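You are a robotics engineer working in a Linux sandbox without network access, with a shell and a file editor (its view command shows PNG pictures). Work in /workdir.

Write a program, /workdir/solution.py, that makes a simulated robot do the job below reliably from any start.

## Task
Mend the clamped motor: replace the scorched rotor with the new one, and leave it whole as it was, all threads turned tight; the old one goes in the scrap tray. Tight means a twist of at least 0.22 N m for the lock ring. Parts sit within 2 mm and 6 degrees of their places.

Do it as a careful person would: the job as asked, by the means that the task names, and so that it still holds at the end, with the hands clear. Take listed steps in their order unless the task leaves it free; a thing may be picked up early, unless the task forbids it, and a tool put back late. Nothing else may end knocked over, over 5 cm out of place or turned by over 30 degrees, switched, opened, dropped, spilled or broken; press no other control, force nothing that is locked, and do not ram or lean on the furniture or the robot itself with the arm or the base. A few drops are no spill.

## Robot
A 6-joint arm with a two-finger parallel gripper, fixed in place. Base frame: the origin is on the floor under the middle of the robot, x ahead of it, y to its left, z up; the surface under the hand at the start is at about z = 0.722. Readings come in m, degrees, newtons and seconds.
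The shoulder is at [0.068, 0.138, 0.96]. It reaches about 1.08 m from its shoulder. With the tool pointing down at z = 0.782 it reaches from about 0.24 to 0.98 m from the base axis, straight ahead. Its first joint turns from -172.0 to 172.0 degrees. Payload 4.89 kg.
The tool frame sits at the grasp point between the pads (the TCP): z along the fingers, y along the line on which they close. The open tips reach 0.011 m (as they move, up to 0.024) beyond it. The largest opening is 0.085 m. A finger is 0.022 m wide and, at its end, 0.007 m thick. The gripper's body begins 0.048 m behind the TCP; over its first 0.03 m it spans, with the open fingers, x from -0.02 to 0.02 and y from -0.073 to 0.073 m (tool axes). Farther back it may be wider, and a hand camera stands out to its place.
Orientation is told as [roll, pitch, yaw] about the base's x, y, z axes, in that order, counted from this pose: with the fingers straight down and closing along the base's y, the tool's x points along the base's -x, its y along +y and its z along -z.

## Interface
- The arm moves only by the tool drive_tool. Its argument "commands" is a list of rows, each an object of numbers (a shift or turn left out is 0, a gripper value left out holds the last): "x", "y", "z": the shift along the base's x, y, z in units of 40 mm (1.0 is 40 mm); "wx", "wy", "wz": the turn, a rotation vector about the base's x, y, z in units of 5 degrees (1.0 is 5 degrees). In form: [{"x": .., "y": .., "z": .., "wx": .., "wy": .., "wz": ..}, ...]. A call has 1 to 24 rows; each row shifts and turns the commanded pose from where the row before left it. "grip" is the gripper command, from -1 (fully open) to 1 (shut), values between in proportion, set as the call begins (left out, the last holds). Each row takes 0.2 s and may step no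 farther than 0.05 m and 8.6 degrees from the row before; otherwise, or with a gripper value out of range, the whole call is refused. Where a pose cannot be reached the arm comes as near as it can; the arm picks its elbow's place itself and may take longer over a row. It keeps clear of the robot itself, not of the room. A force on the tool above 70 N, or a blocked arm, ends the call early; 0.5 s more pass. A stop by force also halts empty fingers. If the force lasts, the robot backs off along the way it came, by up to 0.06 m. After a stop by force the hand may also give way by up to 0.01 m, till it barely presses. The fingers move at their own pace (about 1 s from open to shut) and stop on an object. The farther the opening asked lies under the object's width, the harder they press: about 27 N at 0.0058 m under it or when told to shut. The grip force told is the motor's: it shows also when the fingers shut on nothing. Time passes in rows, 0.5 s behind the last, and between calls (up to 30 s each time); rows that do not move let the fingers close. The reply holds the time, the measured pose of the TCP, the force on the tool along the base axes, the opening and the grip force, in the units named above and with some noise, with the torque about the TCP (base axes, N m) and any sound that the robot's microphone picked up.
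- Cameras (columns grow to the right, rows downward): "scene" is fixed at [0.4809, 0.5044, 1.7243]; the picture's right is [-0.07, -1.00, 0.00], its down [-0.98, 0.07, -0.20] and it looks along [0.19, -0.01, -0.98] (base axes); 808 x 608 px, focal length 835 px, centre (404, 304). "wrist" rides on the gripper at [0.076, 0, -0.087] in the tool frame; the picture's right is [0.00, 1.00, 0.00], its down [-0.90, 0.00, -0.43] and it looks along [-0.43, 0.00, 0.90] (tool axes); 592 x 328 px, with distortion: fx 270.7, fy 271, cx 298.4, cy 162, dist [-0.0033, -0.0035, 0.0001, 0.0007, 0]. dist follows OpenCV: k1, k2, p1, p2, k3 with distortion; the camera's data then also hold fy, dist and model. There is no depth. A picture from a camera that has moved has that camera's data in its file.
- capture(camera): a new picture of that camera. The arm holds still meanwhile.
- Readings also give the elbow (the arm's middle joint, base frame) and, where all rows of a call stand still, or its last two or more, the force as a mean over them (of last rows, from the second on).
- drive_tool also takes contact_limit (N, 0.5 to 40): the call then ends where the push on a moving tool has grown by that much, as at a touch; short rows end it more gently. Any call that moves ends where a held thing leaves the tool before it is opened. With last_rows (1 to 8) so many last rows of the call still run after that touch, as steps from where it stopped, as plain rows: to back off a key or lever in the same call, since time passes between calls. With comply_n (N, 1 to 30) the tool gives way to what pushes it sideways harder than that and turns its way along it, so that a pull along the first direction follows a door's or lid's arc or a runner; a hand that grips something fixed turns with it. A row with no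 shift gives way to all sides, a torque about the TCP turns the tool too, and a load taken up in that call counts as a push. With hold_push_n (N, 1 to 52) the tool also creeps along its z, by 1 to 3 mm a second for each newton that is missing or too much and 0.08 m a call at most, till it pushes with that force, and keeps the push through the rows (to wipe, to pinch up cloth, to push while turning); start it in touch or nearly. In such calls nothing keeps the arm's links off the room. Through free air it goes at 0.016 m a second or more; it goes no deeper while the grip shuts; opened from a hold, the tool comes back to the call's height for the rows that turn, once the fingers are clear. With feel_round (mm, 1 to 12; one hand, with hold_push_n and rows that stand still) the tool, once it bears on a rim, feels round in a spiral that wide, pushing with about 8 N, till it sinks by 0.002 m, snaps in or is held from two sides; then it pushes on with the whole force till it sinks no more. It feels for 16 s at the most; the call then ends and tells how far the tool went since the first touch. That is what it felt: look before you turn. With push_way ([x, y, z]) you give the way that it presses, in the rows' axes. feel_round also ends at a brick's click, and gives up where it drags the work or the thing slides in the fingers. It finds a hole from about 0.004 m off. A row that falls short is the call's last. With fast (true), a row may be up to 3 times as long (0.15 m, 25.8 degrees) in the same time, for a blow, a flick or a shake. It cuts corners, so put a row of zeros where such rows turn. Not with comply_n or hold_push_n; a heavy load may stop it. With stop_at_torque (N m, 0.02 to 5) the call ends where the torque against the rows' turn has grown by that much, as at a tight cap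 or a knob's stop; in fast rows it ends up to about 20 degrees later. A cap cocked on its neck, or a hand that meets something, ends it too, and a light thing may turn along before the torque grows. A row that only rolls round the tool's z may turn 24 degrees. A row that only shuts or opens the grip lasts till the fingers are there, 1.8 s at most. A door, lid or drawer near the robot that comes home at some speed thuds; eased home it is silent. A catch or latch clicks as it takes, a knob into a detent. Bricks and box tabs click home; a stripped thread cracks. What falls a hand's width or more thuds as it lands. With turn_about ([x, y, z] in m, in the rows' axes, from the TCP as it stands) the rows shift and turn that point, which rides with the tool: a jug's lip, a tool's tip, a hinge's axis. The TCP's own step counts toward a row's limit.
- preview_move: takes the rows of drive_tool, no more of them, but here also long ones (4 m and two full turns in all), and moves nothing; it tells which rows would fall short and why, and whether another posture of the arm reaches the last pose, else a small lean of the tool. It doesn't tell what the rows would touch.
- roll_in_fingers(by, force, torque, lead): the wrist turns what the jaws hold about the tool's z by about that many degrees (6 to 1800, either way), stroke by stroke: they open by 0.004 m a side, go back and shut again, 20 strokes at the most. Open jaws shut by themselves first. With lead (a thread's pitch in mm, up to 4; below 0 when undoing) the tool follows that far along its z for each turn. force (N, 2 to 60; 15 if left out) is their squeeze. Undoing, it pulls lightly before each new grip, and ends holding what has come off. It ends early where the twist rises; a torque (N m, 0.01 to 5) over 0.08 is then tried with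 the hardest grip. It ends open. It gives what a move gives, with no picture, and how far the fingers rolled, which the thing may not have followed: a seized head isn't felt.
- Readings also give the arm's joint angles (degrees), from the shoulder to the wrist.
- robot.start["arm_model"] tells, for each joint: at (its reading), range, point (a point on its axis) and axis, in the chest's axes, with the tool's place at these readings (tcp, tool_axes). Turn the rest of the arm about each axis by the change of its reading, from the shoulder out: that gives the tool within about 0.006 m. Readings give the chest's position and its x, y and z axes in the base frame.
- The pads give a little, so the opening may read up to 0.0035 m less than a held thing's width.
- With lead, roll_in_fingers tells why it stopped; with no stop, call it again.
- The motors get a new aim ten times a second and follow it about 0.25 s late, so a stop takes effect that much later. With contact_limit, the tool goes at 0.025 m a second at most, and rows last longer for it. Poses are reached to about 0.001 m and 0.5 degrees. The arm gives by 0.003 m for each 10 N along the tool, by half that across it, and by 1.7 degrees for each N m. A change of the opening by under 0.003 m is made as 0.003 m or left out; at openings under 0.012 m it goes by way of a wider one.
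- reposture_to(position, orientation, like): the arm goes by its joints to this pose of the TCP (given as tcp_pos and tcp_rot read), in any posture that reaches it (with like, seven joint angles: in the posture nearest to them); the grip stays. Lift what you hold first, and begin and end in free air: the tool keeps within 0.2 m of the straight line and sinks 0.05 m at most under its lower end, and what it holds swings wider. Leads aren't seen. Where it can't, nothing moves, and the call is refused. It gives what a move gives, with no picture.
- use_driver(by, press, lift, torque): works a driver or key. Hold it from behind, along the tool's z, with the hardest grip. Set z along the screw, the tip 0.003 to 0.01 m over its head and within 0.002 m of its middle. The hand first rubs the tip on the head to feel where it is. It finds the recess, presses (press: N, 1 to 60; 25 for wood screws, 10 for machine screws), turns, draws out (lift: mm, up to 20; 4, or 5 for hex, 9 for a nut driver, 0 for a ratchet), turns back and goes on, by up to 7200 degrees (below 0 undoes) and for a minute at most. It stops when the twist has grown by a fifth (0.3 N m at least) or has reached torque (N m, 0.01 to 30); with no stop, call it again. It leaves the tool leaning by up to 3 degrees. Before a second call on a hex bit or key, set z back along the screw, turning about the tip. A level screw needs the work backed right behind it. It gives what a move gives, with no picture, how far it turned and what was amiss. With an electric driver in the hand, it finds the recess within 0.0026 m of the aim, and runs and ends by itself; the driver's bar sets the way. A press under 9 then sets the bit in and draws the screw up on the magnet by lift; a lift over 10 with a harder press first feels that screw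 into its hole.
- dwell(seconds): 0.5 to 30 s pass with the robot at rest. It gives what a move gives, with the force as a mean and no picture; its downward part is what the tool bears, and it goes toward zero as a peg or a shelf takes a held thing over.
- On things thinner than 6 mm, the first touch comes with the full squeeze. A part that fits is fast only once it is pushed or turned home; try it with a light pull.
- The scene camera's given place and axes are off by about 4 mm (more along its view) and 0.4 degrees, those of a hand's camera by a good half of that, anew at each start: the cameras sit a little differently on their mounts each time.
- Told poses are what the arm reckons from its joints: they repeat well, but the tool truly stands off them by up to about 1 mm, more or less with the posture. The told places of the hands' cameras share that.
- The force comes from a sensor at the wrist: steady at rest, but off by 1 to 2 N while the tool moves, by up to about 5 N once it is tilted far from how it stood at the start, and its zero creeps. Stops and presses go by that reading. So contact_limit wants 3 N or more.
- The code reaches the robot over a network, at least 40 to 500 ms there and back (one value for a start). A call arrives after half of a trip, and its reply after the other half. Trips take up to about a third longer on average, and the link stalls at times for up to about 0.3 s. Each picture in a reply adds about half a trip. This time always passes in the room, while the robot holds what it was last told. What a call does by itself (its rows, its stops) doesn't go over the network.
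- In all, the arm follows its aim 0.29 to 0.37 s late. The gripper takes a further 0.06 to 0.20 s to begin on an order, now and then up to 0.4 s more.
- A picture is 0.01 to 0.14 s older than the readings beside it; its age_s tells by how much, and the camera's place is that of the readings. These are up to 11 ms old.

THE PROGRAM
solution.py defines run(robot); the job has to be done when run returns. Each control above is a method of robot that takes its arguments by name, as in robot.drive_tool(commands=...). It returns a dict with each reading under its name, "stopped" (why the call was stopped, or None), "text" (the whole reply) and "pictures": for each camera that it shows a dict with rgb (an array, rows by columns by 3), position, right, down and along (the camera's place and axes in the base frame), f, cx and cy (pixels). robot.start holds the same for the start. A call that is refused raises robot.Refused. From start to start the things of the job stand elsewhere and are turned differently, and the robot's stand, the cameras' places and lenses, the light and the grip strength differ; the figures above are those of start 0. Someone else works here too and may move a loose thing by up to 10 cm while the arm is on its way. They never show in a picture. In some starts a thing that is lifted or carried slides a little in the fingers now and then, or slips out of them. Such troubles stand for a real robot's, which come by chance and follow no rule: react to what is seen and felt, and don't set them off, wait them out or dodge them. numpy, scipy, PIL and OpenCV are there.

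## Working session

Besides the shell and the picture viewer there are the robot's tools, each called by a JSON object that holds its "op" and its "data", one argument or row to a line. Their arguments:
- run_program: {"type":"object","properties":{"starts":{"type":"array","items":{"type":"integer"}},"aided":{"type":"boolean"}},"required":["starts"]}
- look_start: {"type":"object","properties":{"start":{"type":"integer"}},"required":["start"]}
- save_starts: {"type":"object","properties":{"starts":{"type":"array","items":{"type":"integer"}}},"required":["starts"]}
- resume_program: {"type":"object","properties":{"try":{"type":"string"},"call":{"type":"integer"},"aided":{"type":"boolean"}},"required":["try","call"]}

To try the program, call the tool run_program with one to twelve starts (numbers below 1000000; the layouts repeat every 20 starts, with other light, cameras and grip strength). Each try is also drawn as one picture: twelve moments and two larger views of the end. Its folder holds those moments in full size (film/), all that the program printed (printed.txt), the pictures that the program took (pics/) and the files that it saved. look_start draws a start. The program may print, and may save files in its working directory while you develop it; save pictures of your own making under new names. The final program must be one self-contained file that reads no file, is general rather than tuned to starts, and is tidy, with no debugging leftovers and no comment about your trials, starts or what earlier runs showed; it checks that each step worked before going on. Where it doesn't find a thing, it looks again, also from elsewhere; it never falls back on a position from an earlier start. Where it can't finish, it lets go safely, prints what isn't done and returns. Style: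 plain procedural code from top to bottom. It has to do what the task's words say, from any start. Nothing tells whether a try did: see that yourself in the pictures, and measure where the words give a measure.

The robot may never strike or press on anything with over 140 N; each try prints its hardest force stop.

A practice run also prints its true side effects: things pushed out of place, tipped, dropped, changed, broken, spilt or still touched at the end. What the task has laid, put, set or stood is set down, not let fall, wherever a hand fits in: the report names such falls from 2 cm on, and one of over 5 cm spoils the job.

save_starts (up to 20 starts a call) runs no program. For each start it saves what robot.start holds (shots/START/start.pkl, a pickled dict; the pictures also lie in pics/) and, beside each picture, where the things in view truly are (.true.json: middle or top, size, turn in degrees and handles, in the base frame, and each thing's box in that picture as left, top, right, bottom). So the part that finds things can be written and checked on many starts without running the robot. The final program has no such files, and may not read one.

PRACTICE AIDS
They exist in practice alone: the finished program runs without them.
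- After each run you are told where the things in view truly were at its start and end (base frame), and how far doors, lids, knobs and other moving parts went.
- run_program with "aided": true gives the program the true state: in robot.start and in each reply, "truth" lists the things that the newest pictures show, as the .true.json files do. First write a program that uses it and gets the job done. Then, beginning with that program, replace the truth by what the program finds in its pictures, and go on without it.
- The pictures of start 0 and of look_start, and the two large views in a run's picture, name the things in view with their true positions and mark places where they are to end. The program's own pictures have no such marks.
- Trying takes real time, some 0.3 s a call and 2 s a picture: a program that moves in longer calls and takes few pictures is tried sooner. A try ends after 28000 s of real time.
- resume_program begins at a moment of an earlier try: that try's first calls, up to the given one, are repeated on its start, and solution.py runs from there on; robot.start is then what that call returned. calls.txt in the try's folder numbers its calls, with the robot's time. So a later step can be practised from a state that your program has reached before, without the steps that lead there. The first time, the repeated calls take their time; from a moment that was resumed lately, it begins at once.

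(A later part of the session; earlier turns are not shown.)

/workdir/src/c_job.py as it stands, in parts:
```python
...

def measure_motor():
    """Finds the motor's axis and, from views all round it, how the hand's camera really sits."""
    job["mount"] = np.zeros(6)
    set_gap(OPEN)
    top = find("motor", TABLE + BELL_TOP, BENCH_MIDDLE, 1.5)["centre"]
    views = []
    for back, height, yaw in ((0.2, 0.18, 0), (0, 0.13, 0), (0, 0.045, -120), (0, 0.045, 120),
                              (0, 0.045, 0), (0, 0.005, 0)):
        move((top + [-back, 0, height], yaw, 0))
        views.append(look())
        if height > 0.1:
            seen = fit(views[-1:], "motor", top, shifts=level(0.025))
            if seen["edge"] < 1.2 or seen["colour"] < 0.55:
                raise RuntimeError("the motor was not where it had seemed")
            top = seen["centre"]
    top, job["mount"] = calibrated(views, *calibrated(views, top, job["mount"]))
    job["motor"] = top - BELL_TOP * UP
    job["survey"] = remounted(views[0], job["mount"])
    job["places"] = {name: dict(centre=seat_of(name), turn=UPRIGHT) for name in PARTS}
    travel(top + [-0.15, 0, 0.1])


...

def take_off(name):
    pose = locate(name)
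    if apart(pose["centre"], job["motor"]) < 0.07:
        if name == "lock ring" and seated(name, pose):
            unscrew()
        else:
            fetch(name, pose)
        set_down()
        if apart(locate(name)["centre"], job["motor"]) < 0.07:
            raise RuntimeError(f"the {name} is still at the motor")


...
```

```bash
cd /workdir && cut -c1-210 runs/019_start1/log.txt | grep -v "^  PIC" | sed 's/take_off/TO/; s/measure_motor/MM/' | head -150
```

```text
1  t=1 [0.5515, 0.0976, 1.0523] [-0.1, 0.0, -0.1] F [0.0, -0.1, -0.3] gap 0.0851  
2 MM/set_gap t=2 [0.5515, 0.0976, 1.0523] [-0.1, 0.0, -0.1] F [0.0, -0.1, -0.2] gap 0.0851  
    RES find motor [0.6282, 0.2489, 0.824] yaw/tilt [0.0, 0.0] edge 1.90 col 1.00 true [([0.635, 0.25, 0.812], 0)]
4 MM/move t=4 [0.428, 0.2487, 1.0033] [-0.2, -0.1, -0.1] F [0.0, -0.6, 0.0] gap 0.0851  
    FIT MM motor edge 1.66 col 0.94 [0.6321, 0.2483, 0.824] tilt 0.0 err [-2.9, -1.7, -0.0] ttilt 0
6 MM/move t=7 [0.6326, 0.2476, 0.9535] [-0.1, 0.1, -0.1] F [-1.0, -0.6, 0.2] gap 0.0851  
    FIT MM motor edge 1.71 col 1.00 [0.6359, 0.2487, 0.824] tilt 0.0 err [0.9, -1.3, -0.0] ttilt 0
8 MM/move t=11 [0.6354, 0.2481, 0.8693] [-0.2, -0.1, -120.1] F [-0.1, -0.9, 0.6] gap 0.0851  
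10 MM/move t=17 [0.6359, 0.2484, 0.8694] [0.2, 0.2, 44.6] F [-0.5, -0.6, 0.7] gap 0.0851  
11 MM/move t=20 [0.6358, 0.2483, 0.8694] [0.1, -0.1, 120.0] F [-0.3, -0.5, 0.2] gap 0.0851  
13 MM/move t=25 [0.6354, 0.2484, 0.8692] [-0.1, -0.2, 0.1] F [-0.6, -0.2, 0.7] gap 0.0851  
15 MM/move t=26 [0.6355, 0.2484, 0.8295] [-0.1, -0.1, 0.2] F [-0.3, -0.3, 1.3] gap 0.0851  
    FIT calibrated motor edge 1.70 col 0.95 [0.6372, 0.2482, 0.8186] tilt 0.0 err [2.2, -1.8, -5.4] ttilt 0
    FIT calibrated motor edge 1.76 col 0.99 [0.6385, 0.2487, 0.818] tilt 0.0 err [3.5, -1.3, -6.0] ttilt 0
    FIT calibrated motor edge 1.89 col 0.89 [0.6317, 0.2472, 0.8183] tilt 0.0 err [-3.3, -2.8, -5.7] ttilt 0
    FIT calibrated motor edge 1.89 col 0.99 [0.6335, 0.2541, 0.8176] tilt 0.0 err [-1.5, 4.1, -6.4] ttilt 0
    FIT calibrated motor edge 1.74 col 1.00 [0.6389, 0.249, 0.8172] tilt 0.0 err [3.9, -1.0, -6.8] ttilt 0
    FIT calibrated motor edge 1.77 col 0.99 [0.6387, 0.2492, 0.8181] tilt 0.0 err [3.7, -0.8, -5.9] ttilt 0
    FIT calibrated motor edge 1.73 col 0.97 [0.6388, 0.2502, 0.8191] tilt 0.0 err [3.8, 0.2, -4.9] ttilt 0
    FIT calibrated motor edge 1.76 col 0.99 [0.6352, 0.2501, 0.8232] tilt 0.0 err [0.2, 0.1, -0.8] ttilt 0
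    FIT calibrated motor edge 1.89 col 0.89 [0.6342, 0.2495, 0.8231] tilt 0.0 err [-0.8, -0.5, -0.9] ttilt 0
    FIT calibrated motor edge 1.89 col 0.99 [0.6343, 0.2507, 0.8226] tilt 0.0 err [-0.7, 0.7, -1.4] ttilt 0
    FIT calibrated motor edge 1.73 col 0.99 [0.6358, 0.25, 0.8216] tilt 0.0 err [0.8, -0.0, -2.4] ttilt 0
    FIT calibrated motor edge 1.77 col 0.99 [0.6354, 0.2501, 0.823] tilt 0.0 err [0.4, 0.1, -1.0] ttilt 0
17 MM/travel/move t=29 [0.4843, 0.2497, 0.9243] [-0.1, -0.4, 0.2] F [-0.6, -0.2, 1.0] gap 0.0851  
    RES find tray [0.7375, 0.2225, 0.734] yaw/tilt [0.0, 0.0] edge 1.79 col 1.00 true [([0.743, 0.224, 0.734], 0)]
    RES find rotor top [0.7079, 0.1143, 0.7975] yaw/tilt [0.0, 0.0] edge 1.86 col 0.97 true []
20 TO/locate/confirm/set_gap t=31 [0.4847, 0.2497, 0.9241] [-0.1, -0.2, 0.2] F [-0.2, -0.4, 0.9] gap 0.0664  
21 TO/locate/confirm/travel/move t=34 [0.6351, 0.2501, 0.8484] [-0.1, -0.1, 0.2] F [-0.2, 0.1, 1.1] gap 0.0664  
    FIT confirm lock ring edge 1.34 col 0.75 [0.6353, 0.2502, 0.7992] tilt 0.0 err [0.3, 0.2, 0.2] ttilt 0
23 TO/unscrew/feel_to/move t=37 [0.635, 0.2503, 0.8141] [-0.1, -0.2, 0.2] F [-0.8, -0.3, -0.1] gap 0.0664  
24 TO/unscrew/roll t=106 [0.6357, 0.2495, 0.8182] [0.4, 0.1, 159.4] F [-1.0, -0.3, 0.1] gap 0.0653  ['fingers rolled: -880.0']
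25 TO/unscrew/roll t=138 [0.6346, 0.2493, 0.8242] [0.1, 0.3, 159.4] F [-0.8, -0.2, -0.3] gap 0.052 it has come off its thread and is still held ['fingers rolled: -360.0']
    FIT held_offset lock ring edge 1.42 col 0.76 [0.6333, 0.2502, 0.8074] tilt 0.9 err [-1.7, 0.2, 0.4] ttilt 1
    RES held_offset () [-0.0016, -0.8622]
27 TO/unscrew/lift/feel_to/move t=143 [0.6352, 0.2491, 0.8822] [0.1, 0.3, 159.4] F [-0.3, -0.1, 0.0] gap 0.052  
28 TO/unscrew/move t=148 [0.6355, 0.2495, 0.8818] [0.0, 0.1, 0.1] F [-0.6, -0.6, -0.1] gap 0.052  
30 TO/set_down/travel/move t=151 [0.5222, 0.2127, 0.7765] [-0.1, 0.4, 0.2] F [-0.1, -0.7, -0.1] gap 0.052  
31 TO/set_down/feel_to/move t=154 [0.5222, 0.213, 0.7462] [-0.1, 0.4, 0.2] F [0.5, -0.5, 1.0] gap 0.052 stopped in row 13: the force on the tool changed by as much as was ask 
32 TO/set_down/release/set_gap t=155 [0.5222, 0.2131, 0.7462] [-0.1, 0.4, 0.2] F [0.1, -0.5, 0.4] gap 0.0664  
33 TO/set_down/release/rise/move t=157 [0.5217, 0.2126, 0.7821] [-0.1, 0.4, 0.2] F [-1.1, -1.2, -0.1] gap 0.0664  
35 TO/locate/confirm/travel/move t=158 [0.5221, 0.2125, 0.7792] [0.1, -0.2, -0.3] F [-0.5, -0.1, 0.5] gap 0.0664  
    FIT confirm lock ring edge 1.64 col 0.96 [0.523, 0.2135, 0.7295] tilt 0.0 err [1.0, 0.5, 0.5] ttilt 0
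37 TO/locate/confirm/set_gap t=160 [0.5223, 0.2126, 0.7793] [0.2, -0.1, -0.2] F [-0.6, -0.2, 0.5] gap 0.0512  
38 TO/locate/confirm/travel/move t=162 [0.6345, 0.2498, 0.8646] [0.1, -0.1, -0.2] F [-0.6, -0.3, 0.3] gap 0.0512  
    FIT confirm end bell edge 1.99 col 0.74 [0.6349, 0.25, 0.812] tilt 0.0 err [-0.1, -0.0, -0.0] ttilt 0
40 TO/fetch/pick/feel_to/move t=166 [0.6345, 0.25, 0.8298] [0.2, -0.1, -0.2] F [-0.2, -0.9, 0.2] gap 0.0512  
41 TO/fetch/pick/set_gap t=167 [0.6344, 0.2499, 0.83] [0.2, -0.1, -0.2] F [-0.4, -1.3, 0.4] gap 0.0371  
    FIT held_offset end bell edge 2.05 col 0.88 [0.6352, 0.2506, 0.812] tilt 1.9 err [0.2, -0.4, 0.0] ttilt 0
    RES held_offset () [-0.0006, -1.7976]
43 TO/fetch/pick/lift/feel_to/move t=172 [0.6348, 0.2498, 0.8821] [0.2, -0.1, -0.2] F [-0.8, -0.9, -1.2] gap 0.0371  
45 TO/set_down/travel/move t=174 [0.522, 0.2999, 0.782] [0.2, -0.2, -0.2] F [0.0, -0.5, 0.5] gap 0.0371  
46 TO/set_down/feel_to/move t=177 [0.5221, 0.3001, 0.752] [0.2, -0.1, -0.2] F [-0.3, -0.5, 1.3] gap 0.0371 stopped in row 12: the force on the tool changed by as much as was ask 
47 TO/set_down/release/set_gap t=178 [0.5221, 0.3001, 0.752] [0.1, -0.1, -0.2] F [-0.4, -0.2, 0.5] gap 0.0512  
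48 TO/set_down/release/rise/move t=180 [0.5217, 0.2999, 0.7871] [0.1, -0.1, -0.2] F [-1.0, -0.4, -0.1] gap 0.0512  
50 TO/locate/confirm/travel/move t=181 [0.5218, 0.2999, 0.7872] [0.1, -0.1, -0.2] F [-1.0, -0.5, -0.2] gap 0.0512  
    FIT confirm end bell edge 2.34 col 0.70 [0.5224, 0.3005, 0.734] tilt 0.0 err [0.4, -0.5, 0.0] ttilt 0
52 TO/locate/confirm/set_gap t=182 [0.5218, 0.2999, 0.7872] [0.1, -0.1, 0.3] F [-1.0, -0.3, 0.0] gap 0.0451  
53 TO/locate/confirm/travel/move t=185 [0.6354, 0.2499, 0.8603] [0.0, 0.2, -0.2] F [-0.4, -0.1, -0.7] gap 0.0451  
    FIT confirm sensor ring edge 1.50 col 0.60 [0.6347, 0.2508, 0.8045] tilt 0.0 err [-0.3, 0.8, 0.5] ttilt 0
55 TO/fetch/pick/feel_to/move t=188 [0.6349, 0.2501, 0.8255] [0.0, 0.2, -0.2] F [-0.8, 0.1, 1.3] gap 0.0451  
56 TO/fetch/pick/set_gap t=190 [0.6349, 0.2501, 0.8255] [0.0, 0.2, -0.2] F [-0.8, 0.2, 1.2] gap 0.0317  
    FIT held_offset sensor ring edge 1.40 col 0.69 [0.6342, 0.2506, 0.8045] tilt 2.1 err [-0.8, -0.4, -0.5] ttilt 0
    RES held_offset () [0.0004, 1.8624]
58 TO/fetch/pick/lift/feel_to/move t=194 [0.6347, 0.2501, 0.8821] [0.0, 0.1, -0.2] F [-1.2, -0.5, -0.2] gap 0.0317  
60 TO/set_down/travel/move t=197 [0.5226, 0.1374, 0.7775] [0.0, 0.1, -0.2] F [-0.2, -1.1, -0.4] gap 0.0317  
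61 TO/set_down/feel_to/move t=200 [0.5226, 0.1375, 0.7473] [0.0, 0.2, -0.2] F [-0.5, -1.0, 1.0] gap 0.0317 stopped in row 12: the force on the tool changed by as much as was ask 
62 TO/set_down/release/set_gap t=202 [0.5226, 0.1375, 0.7473] [0.0, 0.2, -0.2] F [-0.7, -1.1, 0.4] gap 0.0456  
63 TO/set_down/release/rise/move t=203 [0.5228, 0.1375, 0.7825] [0.0, 0.2, -0.2] F [-0.7, -0.2, -0.1] gap 0.0456  
65 TO/locate/confirm/travel/move t=204 [0.5217, 0.1379, 0.7826] [0.0, 0.2, 0.4] F [0.4, 0.1, 0.0] gap 0.0456  
    FIT confirm sensor ring edge 1.79 col 0.92 [0.5224, 0.138, 0.7265] tilt 0.0 err [-0.6, -0.0, 0.5] ttilt 0
67 TO/locate/confirm/set_gap t=206 [0.5216, 0.138, 0.7827] [-0.2, -0.3, 0.3] F [-0.1, -0.1, -0.1] gap 0.0275  
68 TO/locate/confirm/travel/move t=208 [0.6341, 0.2505, 0.8708] [0.0, -0.1, 0.4] F [-0.7, -0.5, 0.0] gap 0.0275  
    FIT confirm spacer edge 1.59 col 0.97 [0.6344, 0.25, 0.814] tilt 0.0 err [-0.6, 0.0, 0.0] ttilt 0
70 TO/fetch/pick/feel_to/move t=212 [0.6341, 0.2504, 0.8362] [0.1, -0.1, 0.4] F [-0.5, -0.2, 0.1] gap 0.0275  
71 TO/fetch/pick/set_gap t=213 [0.634, 0.2504, 0.8362] [0.0, -0.1, 0.4] F [-0.3, -0.6, 0.4] gap 0.0141  
    FIT held_offset spacer edge 1.01 col 0.64 [0.633, 0.2501, 0.814] tilt 7.0 err [-2.0, -0.9, -0.0] ttilt 0
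    RES held_offset () [0.0016, 7.0955]
73 TO/fetch/pick/lift/feel_to/move t=218 [0.6341, 0.2503, 0.8825] [0.1, -0.1, 0.4] F [-0.4, -0.6, -0.3] gap 0.0141  
75 TO/set_down/travel/move t=220 [0.4718, 0.2501, 0.7783] [0.1, -0.2, 0.4] F [-0.5, -0.7, 0.0] gap 0.0141  
76 TO/set_down/feel_to/move t=224 [0.472, 0.2499, 0.7482] [0.1, -0.2, 0.4] F [-0.6, -0.7, 0.6] gap 0.0141 stopped in row 13: the force on the tool changed by as much as was ask 
77 TO/set_down/release/set_gap t=225 [0.472, 0.25, 0.7482] [0.1, -0.1, 0.4] F [-0.9, -0.9, 0.5] gap 0.028  
78 TO/set_down/release/rise/move t=226 [0.4718, 0.25, 0.7832] [0.1, -0.2, 0.3] F [-0.5, -0.7, 0.0] gap 0.028  
80 TO/locate/confirm/travel/move t=228 [0.4718, 0.25, 0.783] [0.1, -0.1, -0.1] F [-0.8, -0.7, 0.4] gap 0.028  
    FIT confirm spacer edge 1.77 col 1.00 [0.4723, 0.2506, 0.726] tilt 0.0 err [-0.7, -0.4, 0.0] ttilt 0
82 scrap/locate/confirm/travel/move t=230 [0.6349, 0.2498, 0.8607] [-0.1, 0.3, -0.2] F [-1.1, -0.9, 0.2] gap 0.028  
    FIT confirm rotor top edge 1.90 col 0.99 [0.6347, 0.25, 0.8035] tilt 0.0 err [-0.3, 0.0, 0.0] ttilt 0
85 scrap/fetch/pick/travel/move t=234 [0.6248, 0.2497, 0.862] [0.0, -44.9, 0.0] F [-0.8, -0.4, 0.1] gap 0.028  
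86 scrap/fetch/pick/feel_to/move t=237 [0.6258, 0.2495, 0.8268] [0.0, -44.8, 0.0] F [-0.6, -1.0, 0.5] gap 0.028  
87 scrap/fetch/pick/set_gap t=238 [0.6248, 0.2498, 0.8268] [0.0, -44.8, 0.0] F [-0.3, -1.3, 0.6] gap 0.016  
    FIT held_offset old rotor edge 1.49 col 0.20 [0.6346, 0.2505, 0.8035] tilt 3.1 err [0.6, 0.5, -0.0] ttilt 0
    RES held_offset () [0.0, -3.2603]
89 scrap/fetch/pick/lift/feel_to/move t=244 [0.6259, 0.2499, 0.9119] [0.0, -44.8, 0.0] F [-0.6, -0.9, -1.8] gap 0.016  
91 scrap/travel/move t=249 [0.7483, 0.2636, 0.8766] [0.1, 45.1, 76.3] F [-2.0, 0.8, -2.3] gap 0.016  
    FIT tray_seen tray edge 1.23 col 0.57 [0.7445, 0.2254, 0.734] tilt 0.0 err [1.5, 1.4, 0.0] ttilt 0
94 scrap/move t=250 [0.7555, 0.2665, 0.8171] [-0.1, 44.9, 75.7] F [-1.8, 1.0, -2.4] gap 0.016  
95 scrap/feel_to/move t=255 [0.755, 0.2667, 0.7512] [-0.1, 45.0, 75.7] F [-1.4, 1.0, -0.4] gap 0.016 stopped in row 21: the force on the tool changed by as much as was ask 
    FIT tray_seen tray edge 1.33 col 0.78 [0.7426, 0.2226, 0.734] tilt 0.0 err [-0.4, 0.6, 0.0] ttilt 0
97 scrap/release/set_gap t=256 [0.755, 0.2667, 0.7512] [-0.1, 45.0, 75.7] F [-1.9, 0.4, -1.1] gap 0.0301  
98 scrap/release/rise/move t=258 [0.755, 0.2667, 0.7861] [-0.1, 44.9, 75.7] F [-2.0, 0.6, -1.5] gap 0.0301  
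99 scrap/rise/move t=259 [0.755, 0.2667, 0.8262] [-0.1, 44.9, 75.7] F [-1.3, 1.2, -1.1] gap 0.0301  
    FIT scrap old rotor edge 1.42 col 0.62 [0.7422, 0.2471, 0.736] tilt 90.0 err [0.2, 0.3, 0.0] ttilt 90
102 put_on/locate/confirm/travel/move t=264 [0.7086, 0.1141, 0.8546] [0.4, 0.2, -0.2] F [-0.5, -0.4, 0.3] gap 0.0301  
    FIT confirm rotor top edge 1.44 col 0.96 [0.7146, 0.1151, 0.7975] tilt 0.0 err [-0.4, 0.1, 0.0] ttilt 0
104 put_on/fetch/pick/travel/move t=265 [0.7148, 0.1149, 0.8546] [0.3, 0.3, -0.1] F [-1.1, -1.2, 0.2] gap 0.0301  
105 put_on/fetch/pick/feel_to/move t=268 [0.7149, 0.115, 0.8196] [0.3, 0.2, -0.1] F [-1.1, 0.6, 0.1] gap 0.0301  
106 put_on/fetch/pick/set_gap t=270 [0.7148, 0.115, 0.8197] [0.4, 0.2, -0.1] F [-0.7, 0.3, 0.4] gap 0.016  
    FIT held_offset new rotor edge 1.49 col 0.88 [0.7146, 0.116, 0.7984] tilt 1.7 err [0.1, 1.1, -0.1] ttilt 1
    RES held_offset () [-0.0, -1.8513]
108 put_on/fetch/pick/lift/feel_to/move t=275 [0.7149, 0.1151, 0.9118] [0.3, 0.2, -0.1] F [-1.0, -0.6, -1.3] gap 0.016  
109 put_on/insert/travel/move t=278 [0.6343, 0.2506, 0.9255] [0.4, 0.2, -0.1] F [-0.8, -1.1, -0.7] gap 0.016  
    FIT held_offset new rotor edge 1.58 col 0.85 [0.6341, 0.2504, 0.904] tilt 0.5 err [0.2, -0.4, 0.5] ttilt 1
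    RES held_offset () [-0.0, -0.5537]
111 put_on/insert/move t=279 [0.6354, 0.2498, 0.9103] [0.4, 0.2, -0.1] F [-0.7, -1.1, -0.6] gap 0.016  
112 put_on/insert/feel_to/move t=284 [0.6353, 0.2501, 0.8252] [0.3, 0.1, -0.1] F [-0.3, -0.4, 0.1] gap 0.016 stopped in row 23: the force on the tool changed by as much as was ask 
113 put_on/release/set_gap t=286 [0.6353, 0.2501, 0.8252] [0.3, 0.1, -0.1] F [-0.6, -0.4, 0.0] gap 0.0304  
114 put_on/release/rise/move t=287 [0.635, 0.2504, 0.8602] [-0.1, 0.2, -0.1] F [-1.3, -0.4, 0.0] gap 0.0304  
115 put_on/locate/confirm/travel/move t=288 [0.6349, 0.2503, 0.8602] [-0.1, 0.2, -0.1] F [-1.1, -0.2, 0.0] gap 0.0304  
    FIT confirm rotor top edge 1.82 col 1.00 [0.6348, 0.2505, 0.8035] tilt 0.0 err [-0.2, 0.5, 0.0] ttilt 0
118 put_on/locate/confirm/travel/move t=291 [0.4719, 0.2508, 0.7831] [-0.1, 0.1, -0.1] F [-0.8, -0.6, 0.1] gap 0.0301  
    FIT confirm spacer edge 1.73 col 1.00 [0.4725, 0.2508, 0.726] tilt 0.0 err [-0.5, -0.2, 0.0] ttilt 0
120 put_on/fetch/pick/feel_to/move t=295 [0.4718, 0.2505, 0.7487] [0.0, 0.1, -0.1] F [-0.5, -0.4, 0.9] gap 0.0301  
121 put_on/fetch/pick/set_gap t=296 [0.4718, 0.2505, 0.7487] [0.0, 0.0, -0.1] F [-0.5, -0.4, 0.8] gap 0.0141  
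    FIT held_offset spacer edge 1.54 col 0.84 [0.4725, 0.2511, 0.726] tilt 3.7 err [-0.5, 0.1, 0.0] ttilt 0
    RES held_offset () [0.0, -3.6568]
123 put_on/fetch/pick/lift/rise/move t=298 [0.4721, 0.2507, 0.7681] [0.0, 0.0, -0.1] F [-0.9, -0.7, -0.3] gap 0.0141  
124 put_on/insert/travel/move t=300 [0.6341, 0.2501, 0.8707] [0.0, 0.1, -0.2] F [-0.2, -0.3, -0.3] gap 0.0141  
    FIT held_offset spacer edge 1.67 col 0.77 [0.6346, 0.2502, 0.848] tilt 5.8 err [-0.4, 0.2, -0.0] ttilt 0
    RES held_offset () [0.0001, -5.8925]
126 put_on/insert/move t=302 [0.6338, 0.2499, 0.871] [0.0, 0.1, -0.1] F [-0.4, -0.4, 0.0] gap 0.0141  
127 put_on/insert/feel_to/move t=305 [0.6339, 0.2498, 0.8366] [-0.1, 0.1, -0.1] F [-0.3, -0.4, 0.7] gap 0.0141 stopped in row 13: the force on the tool changed by as much as was ask 
128 put_on/release/set_gap t=306 [0.6339, 0.2498, 0.8366] [0.0, 0.1, -0.2] F [-0.5, -0.5, 0.6] gap 0.028  
129 put_on/release/rise/move t=308 [0.6336, 0.2499, 0.8719] [0.0, 0.0, -0.2] F [-0.7, -1.5, 0.5] gap 0.028  
130 put_on/locate/confirm/travel/move t=309 [0.6346, 0.2497, 0.8711] [0.0, 0.1, -0.2] F [-1.5, -1.6, 0.6] gap 0.028  
    FIT confirm spacer edge 1.68 col 0.97 [0.6342, 0.2503, 0.814] tilt 0.0 err [-0.8, 0.3, 0.0] ttilt 0
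133 put_on/locate/confirm/set_gap t=311 [0.6351, 0.2504, 0.871] [0.0, 0.1, -0.2] F [-0.5, -1.5, 0.5] gap 0.0461  
134 put_on/locate/confirm/travel/move t=313 [0.5222, 0.1377, 0.7819] [-0.1, 0.2, -0.1] F [-0.3, -0.7, 0.5] gap 0.0461  
    FIT confirm sensor ring edge 1.81 col 0.91 [0.5225, 0.138, 0.7265] tilt 0.0 err [-0.5, 0.0, 0.5] ttilt 0
136 put_on/fetch/pick/feel_to/move t=317 [0.5223, 0.1378, 0.7476] [0.0, 0.1, -0.2] F [-0.5, -0.6, 0.6] gap 0.0461  
137 put_on/fetch/pick/set_gap t=318 [0.5223, 0.1379, 0.7477] [0.0, 0.1, -0.2] F [-0.6, -0.8, 1.0] gap 0.0317  
    FIT held_offset sensor ring edge 1.59 col 0.97 [0.5222, 0.1384, 0.7265] tilt 0.6 err [-0.8, 0.4, -0.5] ttilt 0
    RES held_offset () [0.0003, -0.6898]
139 put_on/fetch/pick/lift/rise/move t=320 [0.5224, 0.1379, 0.7676] [0.0, 0.1, -0.2] F [-0.9, -0.9, -0.3] gap 0.0317  
140 put_on/insert/travel/move t=322 [0.6343, 0.2506, 0.8695] [0.0, 0.1, -0.1] F [-0.8, -1.2, 0.1] gap 0.0317  
    FIT held_offset sensor ring edge 1.45 col 0.89 [0.6342, 0.2509, 0.8483] tilt 2.0 err [0.2, -0.1, -0.7] ttilt 0
    RES held_offset () [0.0003, -2.0916]
142 put_on/insert/move t=324 [0.6343, 0.2503, 0.8698] [0.0, 0.1, -0.1] F [-0.6, -1.1, 0.3] gap 0.0317  
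143 put_on/insert/feel_to/move t=328 [0.6342, 0.2505, 0.8258] [-0.1, 0.1, -0.2] F [-0.7, -1.1, 0.7] gap 0.0317 stopped in row 17: the force on the tool changed by as much as was ask 
144 put_on/release/set_gap t=329 [0.6342, 0.2505, 0.8258] [-0.1, 0.1, -0.2] F [-0.7, -1.1, 0.5] gap 0.0456  
145 put_on/release/rise/move t=331 [0.6345, 0.2503, 0.8608] [0.0, 0.1, -0.2] F [-1.3, 0.0, 0.1] gap 0.0456  
```

View /workdir/runs/019_start1/film.png

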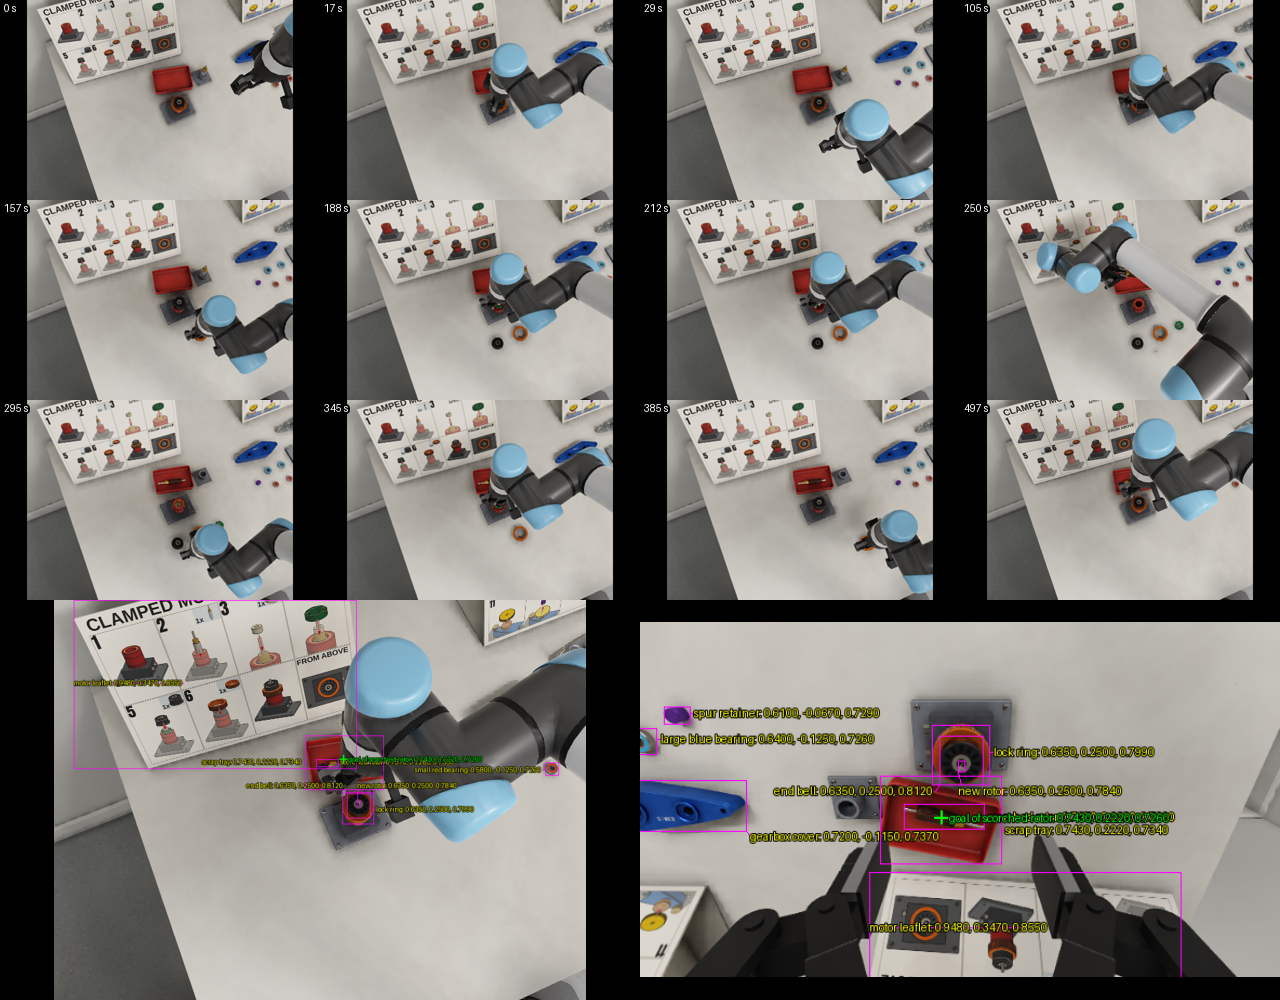

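```bash
cd /workdir && cut -c1-230 runs/019_start1/log.txt | grep -v "^  PIC" | tail -32
```

```text
162 put_on/locate/confirm/travel/move t=355 [0.6346, 0.2502, 0.8642] [0.0, -0.1, -0.2] F [-0.1, -1.3, -0.2] gap 0.0512  
    FIT confirm end bell edge 1.91 col 0.78 [0.6346, 0.2506, 0.812] tilt 0.0 err [-0.4, -0.4, -0.0] ttilt 0
165 screw_on/locate/confirm/set_gap t=356 [0.6346, 0.2501, 0.8642] [0.0, -0.1, -0.2] F [-0.1, -1.1, -0.1] gap 0.0664  
166 screw_on/locate/confirm/travel/move t=359 [0.5229, 0.2136, 0.779] [0.0, 0.0, -0.2] F [-0.5, -0.4, 0.9] gap 0.0664  
    FIT confirm lock ring edge 0.31 col 0.20 [0.5317, 0.1977, 0.7295] tilt 0.0 err [51.7, 29.7, -0.5] ttilt 0
168 screw_on/locate/search/set_gap t=361 [0.5228, 0.2135, 0.7789] [0.0, -0.1, -0.2] F [-0.5, -0.4, 0.7] gap 0.0851  
169 screw_on/locate/search/travel/move t=363 [0.5026, 0.2135, 0.9624] [0.0, -0.2, -0.2] F [-0.2, -0.9, -0.8] gap 0.0851  
172 screw_on/locate/search/inspect/travel/move t=366 [0.4557, 0.1405, 0.8394] [0.0, 0.0, -0.2] F [-0.1, -0.9, 0.9] gap 0.0851  
175 screw_on/locate/search/inspect/travel/move t=371 [0.4558, 0.1412, 0.8395] [0.3, -0.2, 90.0] F [-0.7, -1.1, 0.6] gap 0.0851  
    RES inspect lock ring [0.455, 0.1413, 0.7304] yaw/tilt [-16.0, 0.0] edge 1.74 col 0.93 true [([0.455, 0.141, 0.729], 0)]
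178 screw_on/locate/confirm/set_gap t=380 [0.4556, 0.1412, 0.8396] [0.2, -0.3, 89.9] F [-0.7, -1.2, 0.5] gap 0.0664  
179 screw_on/locate/confirm/travel/move t=385 [0.4544, 0.1403, 0.7793] [0.0, 0.0, 0.2] F [-1.3, -1.1, 0.8] gap 0.0664  
    FIT confirm lock ring edge 1.64 col 0.97 [0.4552, 0.1408, 0.7295] tilt 0.0 err [0.2, -0.2, 0.5] ttilt 0
181 screw_on/fetch/pick/feel_to/move t=388 [0.4548, 0.1406, 0.7443] [0.0, 0.0, 0.2] F [-0.7, -0.4, 0.5] gap 0.0664  
182 screw_on/fetch/pick/set_gap t=391 [0.4548, 0.1406, 0.7443] [0.0, 0.0, 0.0] F [-0.8, -0.7, 0.6] gap 0.0515  
    FIT held_offset lock ring edge 1.52 col 1.00 [0.4548, 0.141, 0.7295] tilt 0.9 err [-0.2, -0.0, 0.5] ttilt 0
    RES held_offset () [0.0003, 0.8942]
184 screw_on/fetch/pick/lift/rise/move t=392 [0.4547, 0.1403, 0.7645] [0.0, 0.0, 0.0] F [-1.1, -0.9, -0.4] gap 0.0515  
185 screw_on/insert/travel/move t=396 [0.6339, 0.2502, 0.8661] [0.0, 0.0, 0.0] F [-0.6, -1.3, 0.3] gap 0.0515  
    FIT held_offset lock ring edge 1.55 col 1.00 [0.6341, 0.2505, 0.8513] tilt 0.9 err [0.1, -0.5, 0.3] ttilt 0
    RES held_offset () [0.0002, 0.8861]
187 screw_on/insert/move t=397 [0.6339, 0.2499, 0.8663] [0.0, 0.0, 0.0] F [-0.8, -1.5, 0.2] gap 0.0515  
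188 screw_on/insert/feel_to/move t=401 [0.6348, 0.2494, 0.8172] [-0.1, -0.1, 0.0] F [-0.8, -1.2, 0.9] gap 0.0515 stopped in row 19: the force on the tool changed by as much as was ask 
189 screw_on/roll t=466 [0.6348, 0.2496, 0.8161] [0.3, -0.2, -139.6] F [-0.4, -1.0, 0.0] gap 0.0648  ['fingers rolled: 1040.0']
190 screw_on/roll t=490 [0.6353, 0.2497, 0.8166] [-0.2, -0.3, 38.8] F [-0.8, -1.2, 0.3] gap 0.0656 the twist at the wrist rose to the torque asked for ['fingers rolled: 49.0']
191 screw_on/rise/move t=492 [0.6351, 0.2496, 0.852] [-0.2, -0.3, 38.8] F [-1.4, -0.9, -0.2] gap 0.0656  
192 screw_on/locate/confirm/travel/move t=494 [0.6344, 0.2498, 0.8485] [0.1, -0.3, 0.0] F [-0.1, -1.1, 0.8] gap 0.0656  
    FIT confirm lock ring edge 1.33 col 0.74 [0.6351, 0.2499, 0.7992] tilt 0.0 err [0.1, -0.1, 0.2] ttilt 0
194 let_go/rise/move t=496 [0.6339, 0.2501, 0.8875] [0.1, -0.3, 0.0] F [-1.5, -0.8, -0.6] gap 0.0656  
195 rise/move t=497 [0.6346, 0.2502, 0.9674] [0.0, 0.0, 0.0] F [-1.2, -0.5, 0.2] gap 0.0656  
PRINT The motor is mended.
MOUNT [0.0006062501101403094, -0.0013339672072360826, -0.006510866775448319, 0.16077912014505757, -0.15620477578758366, -0.02267190546172132] [0.6346027857459624, 0.25001082265011026, 0.722]
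```

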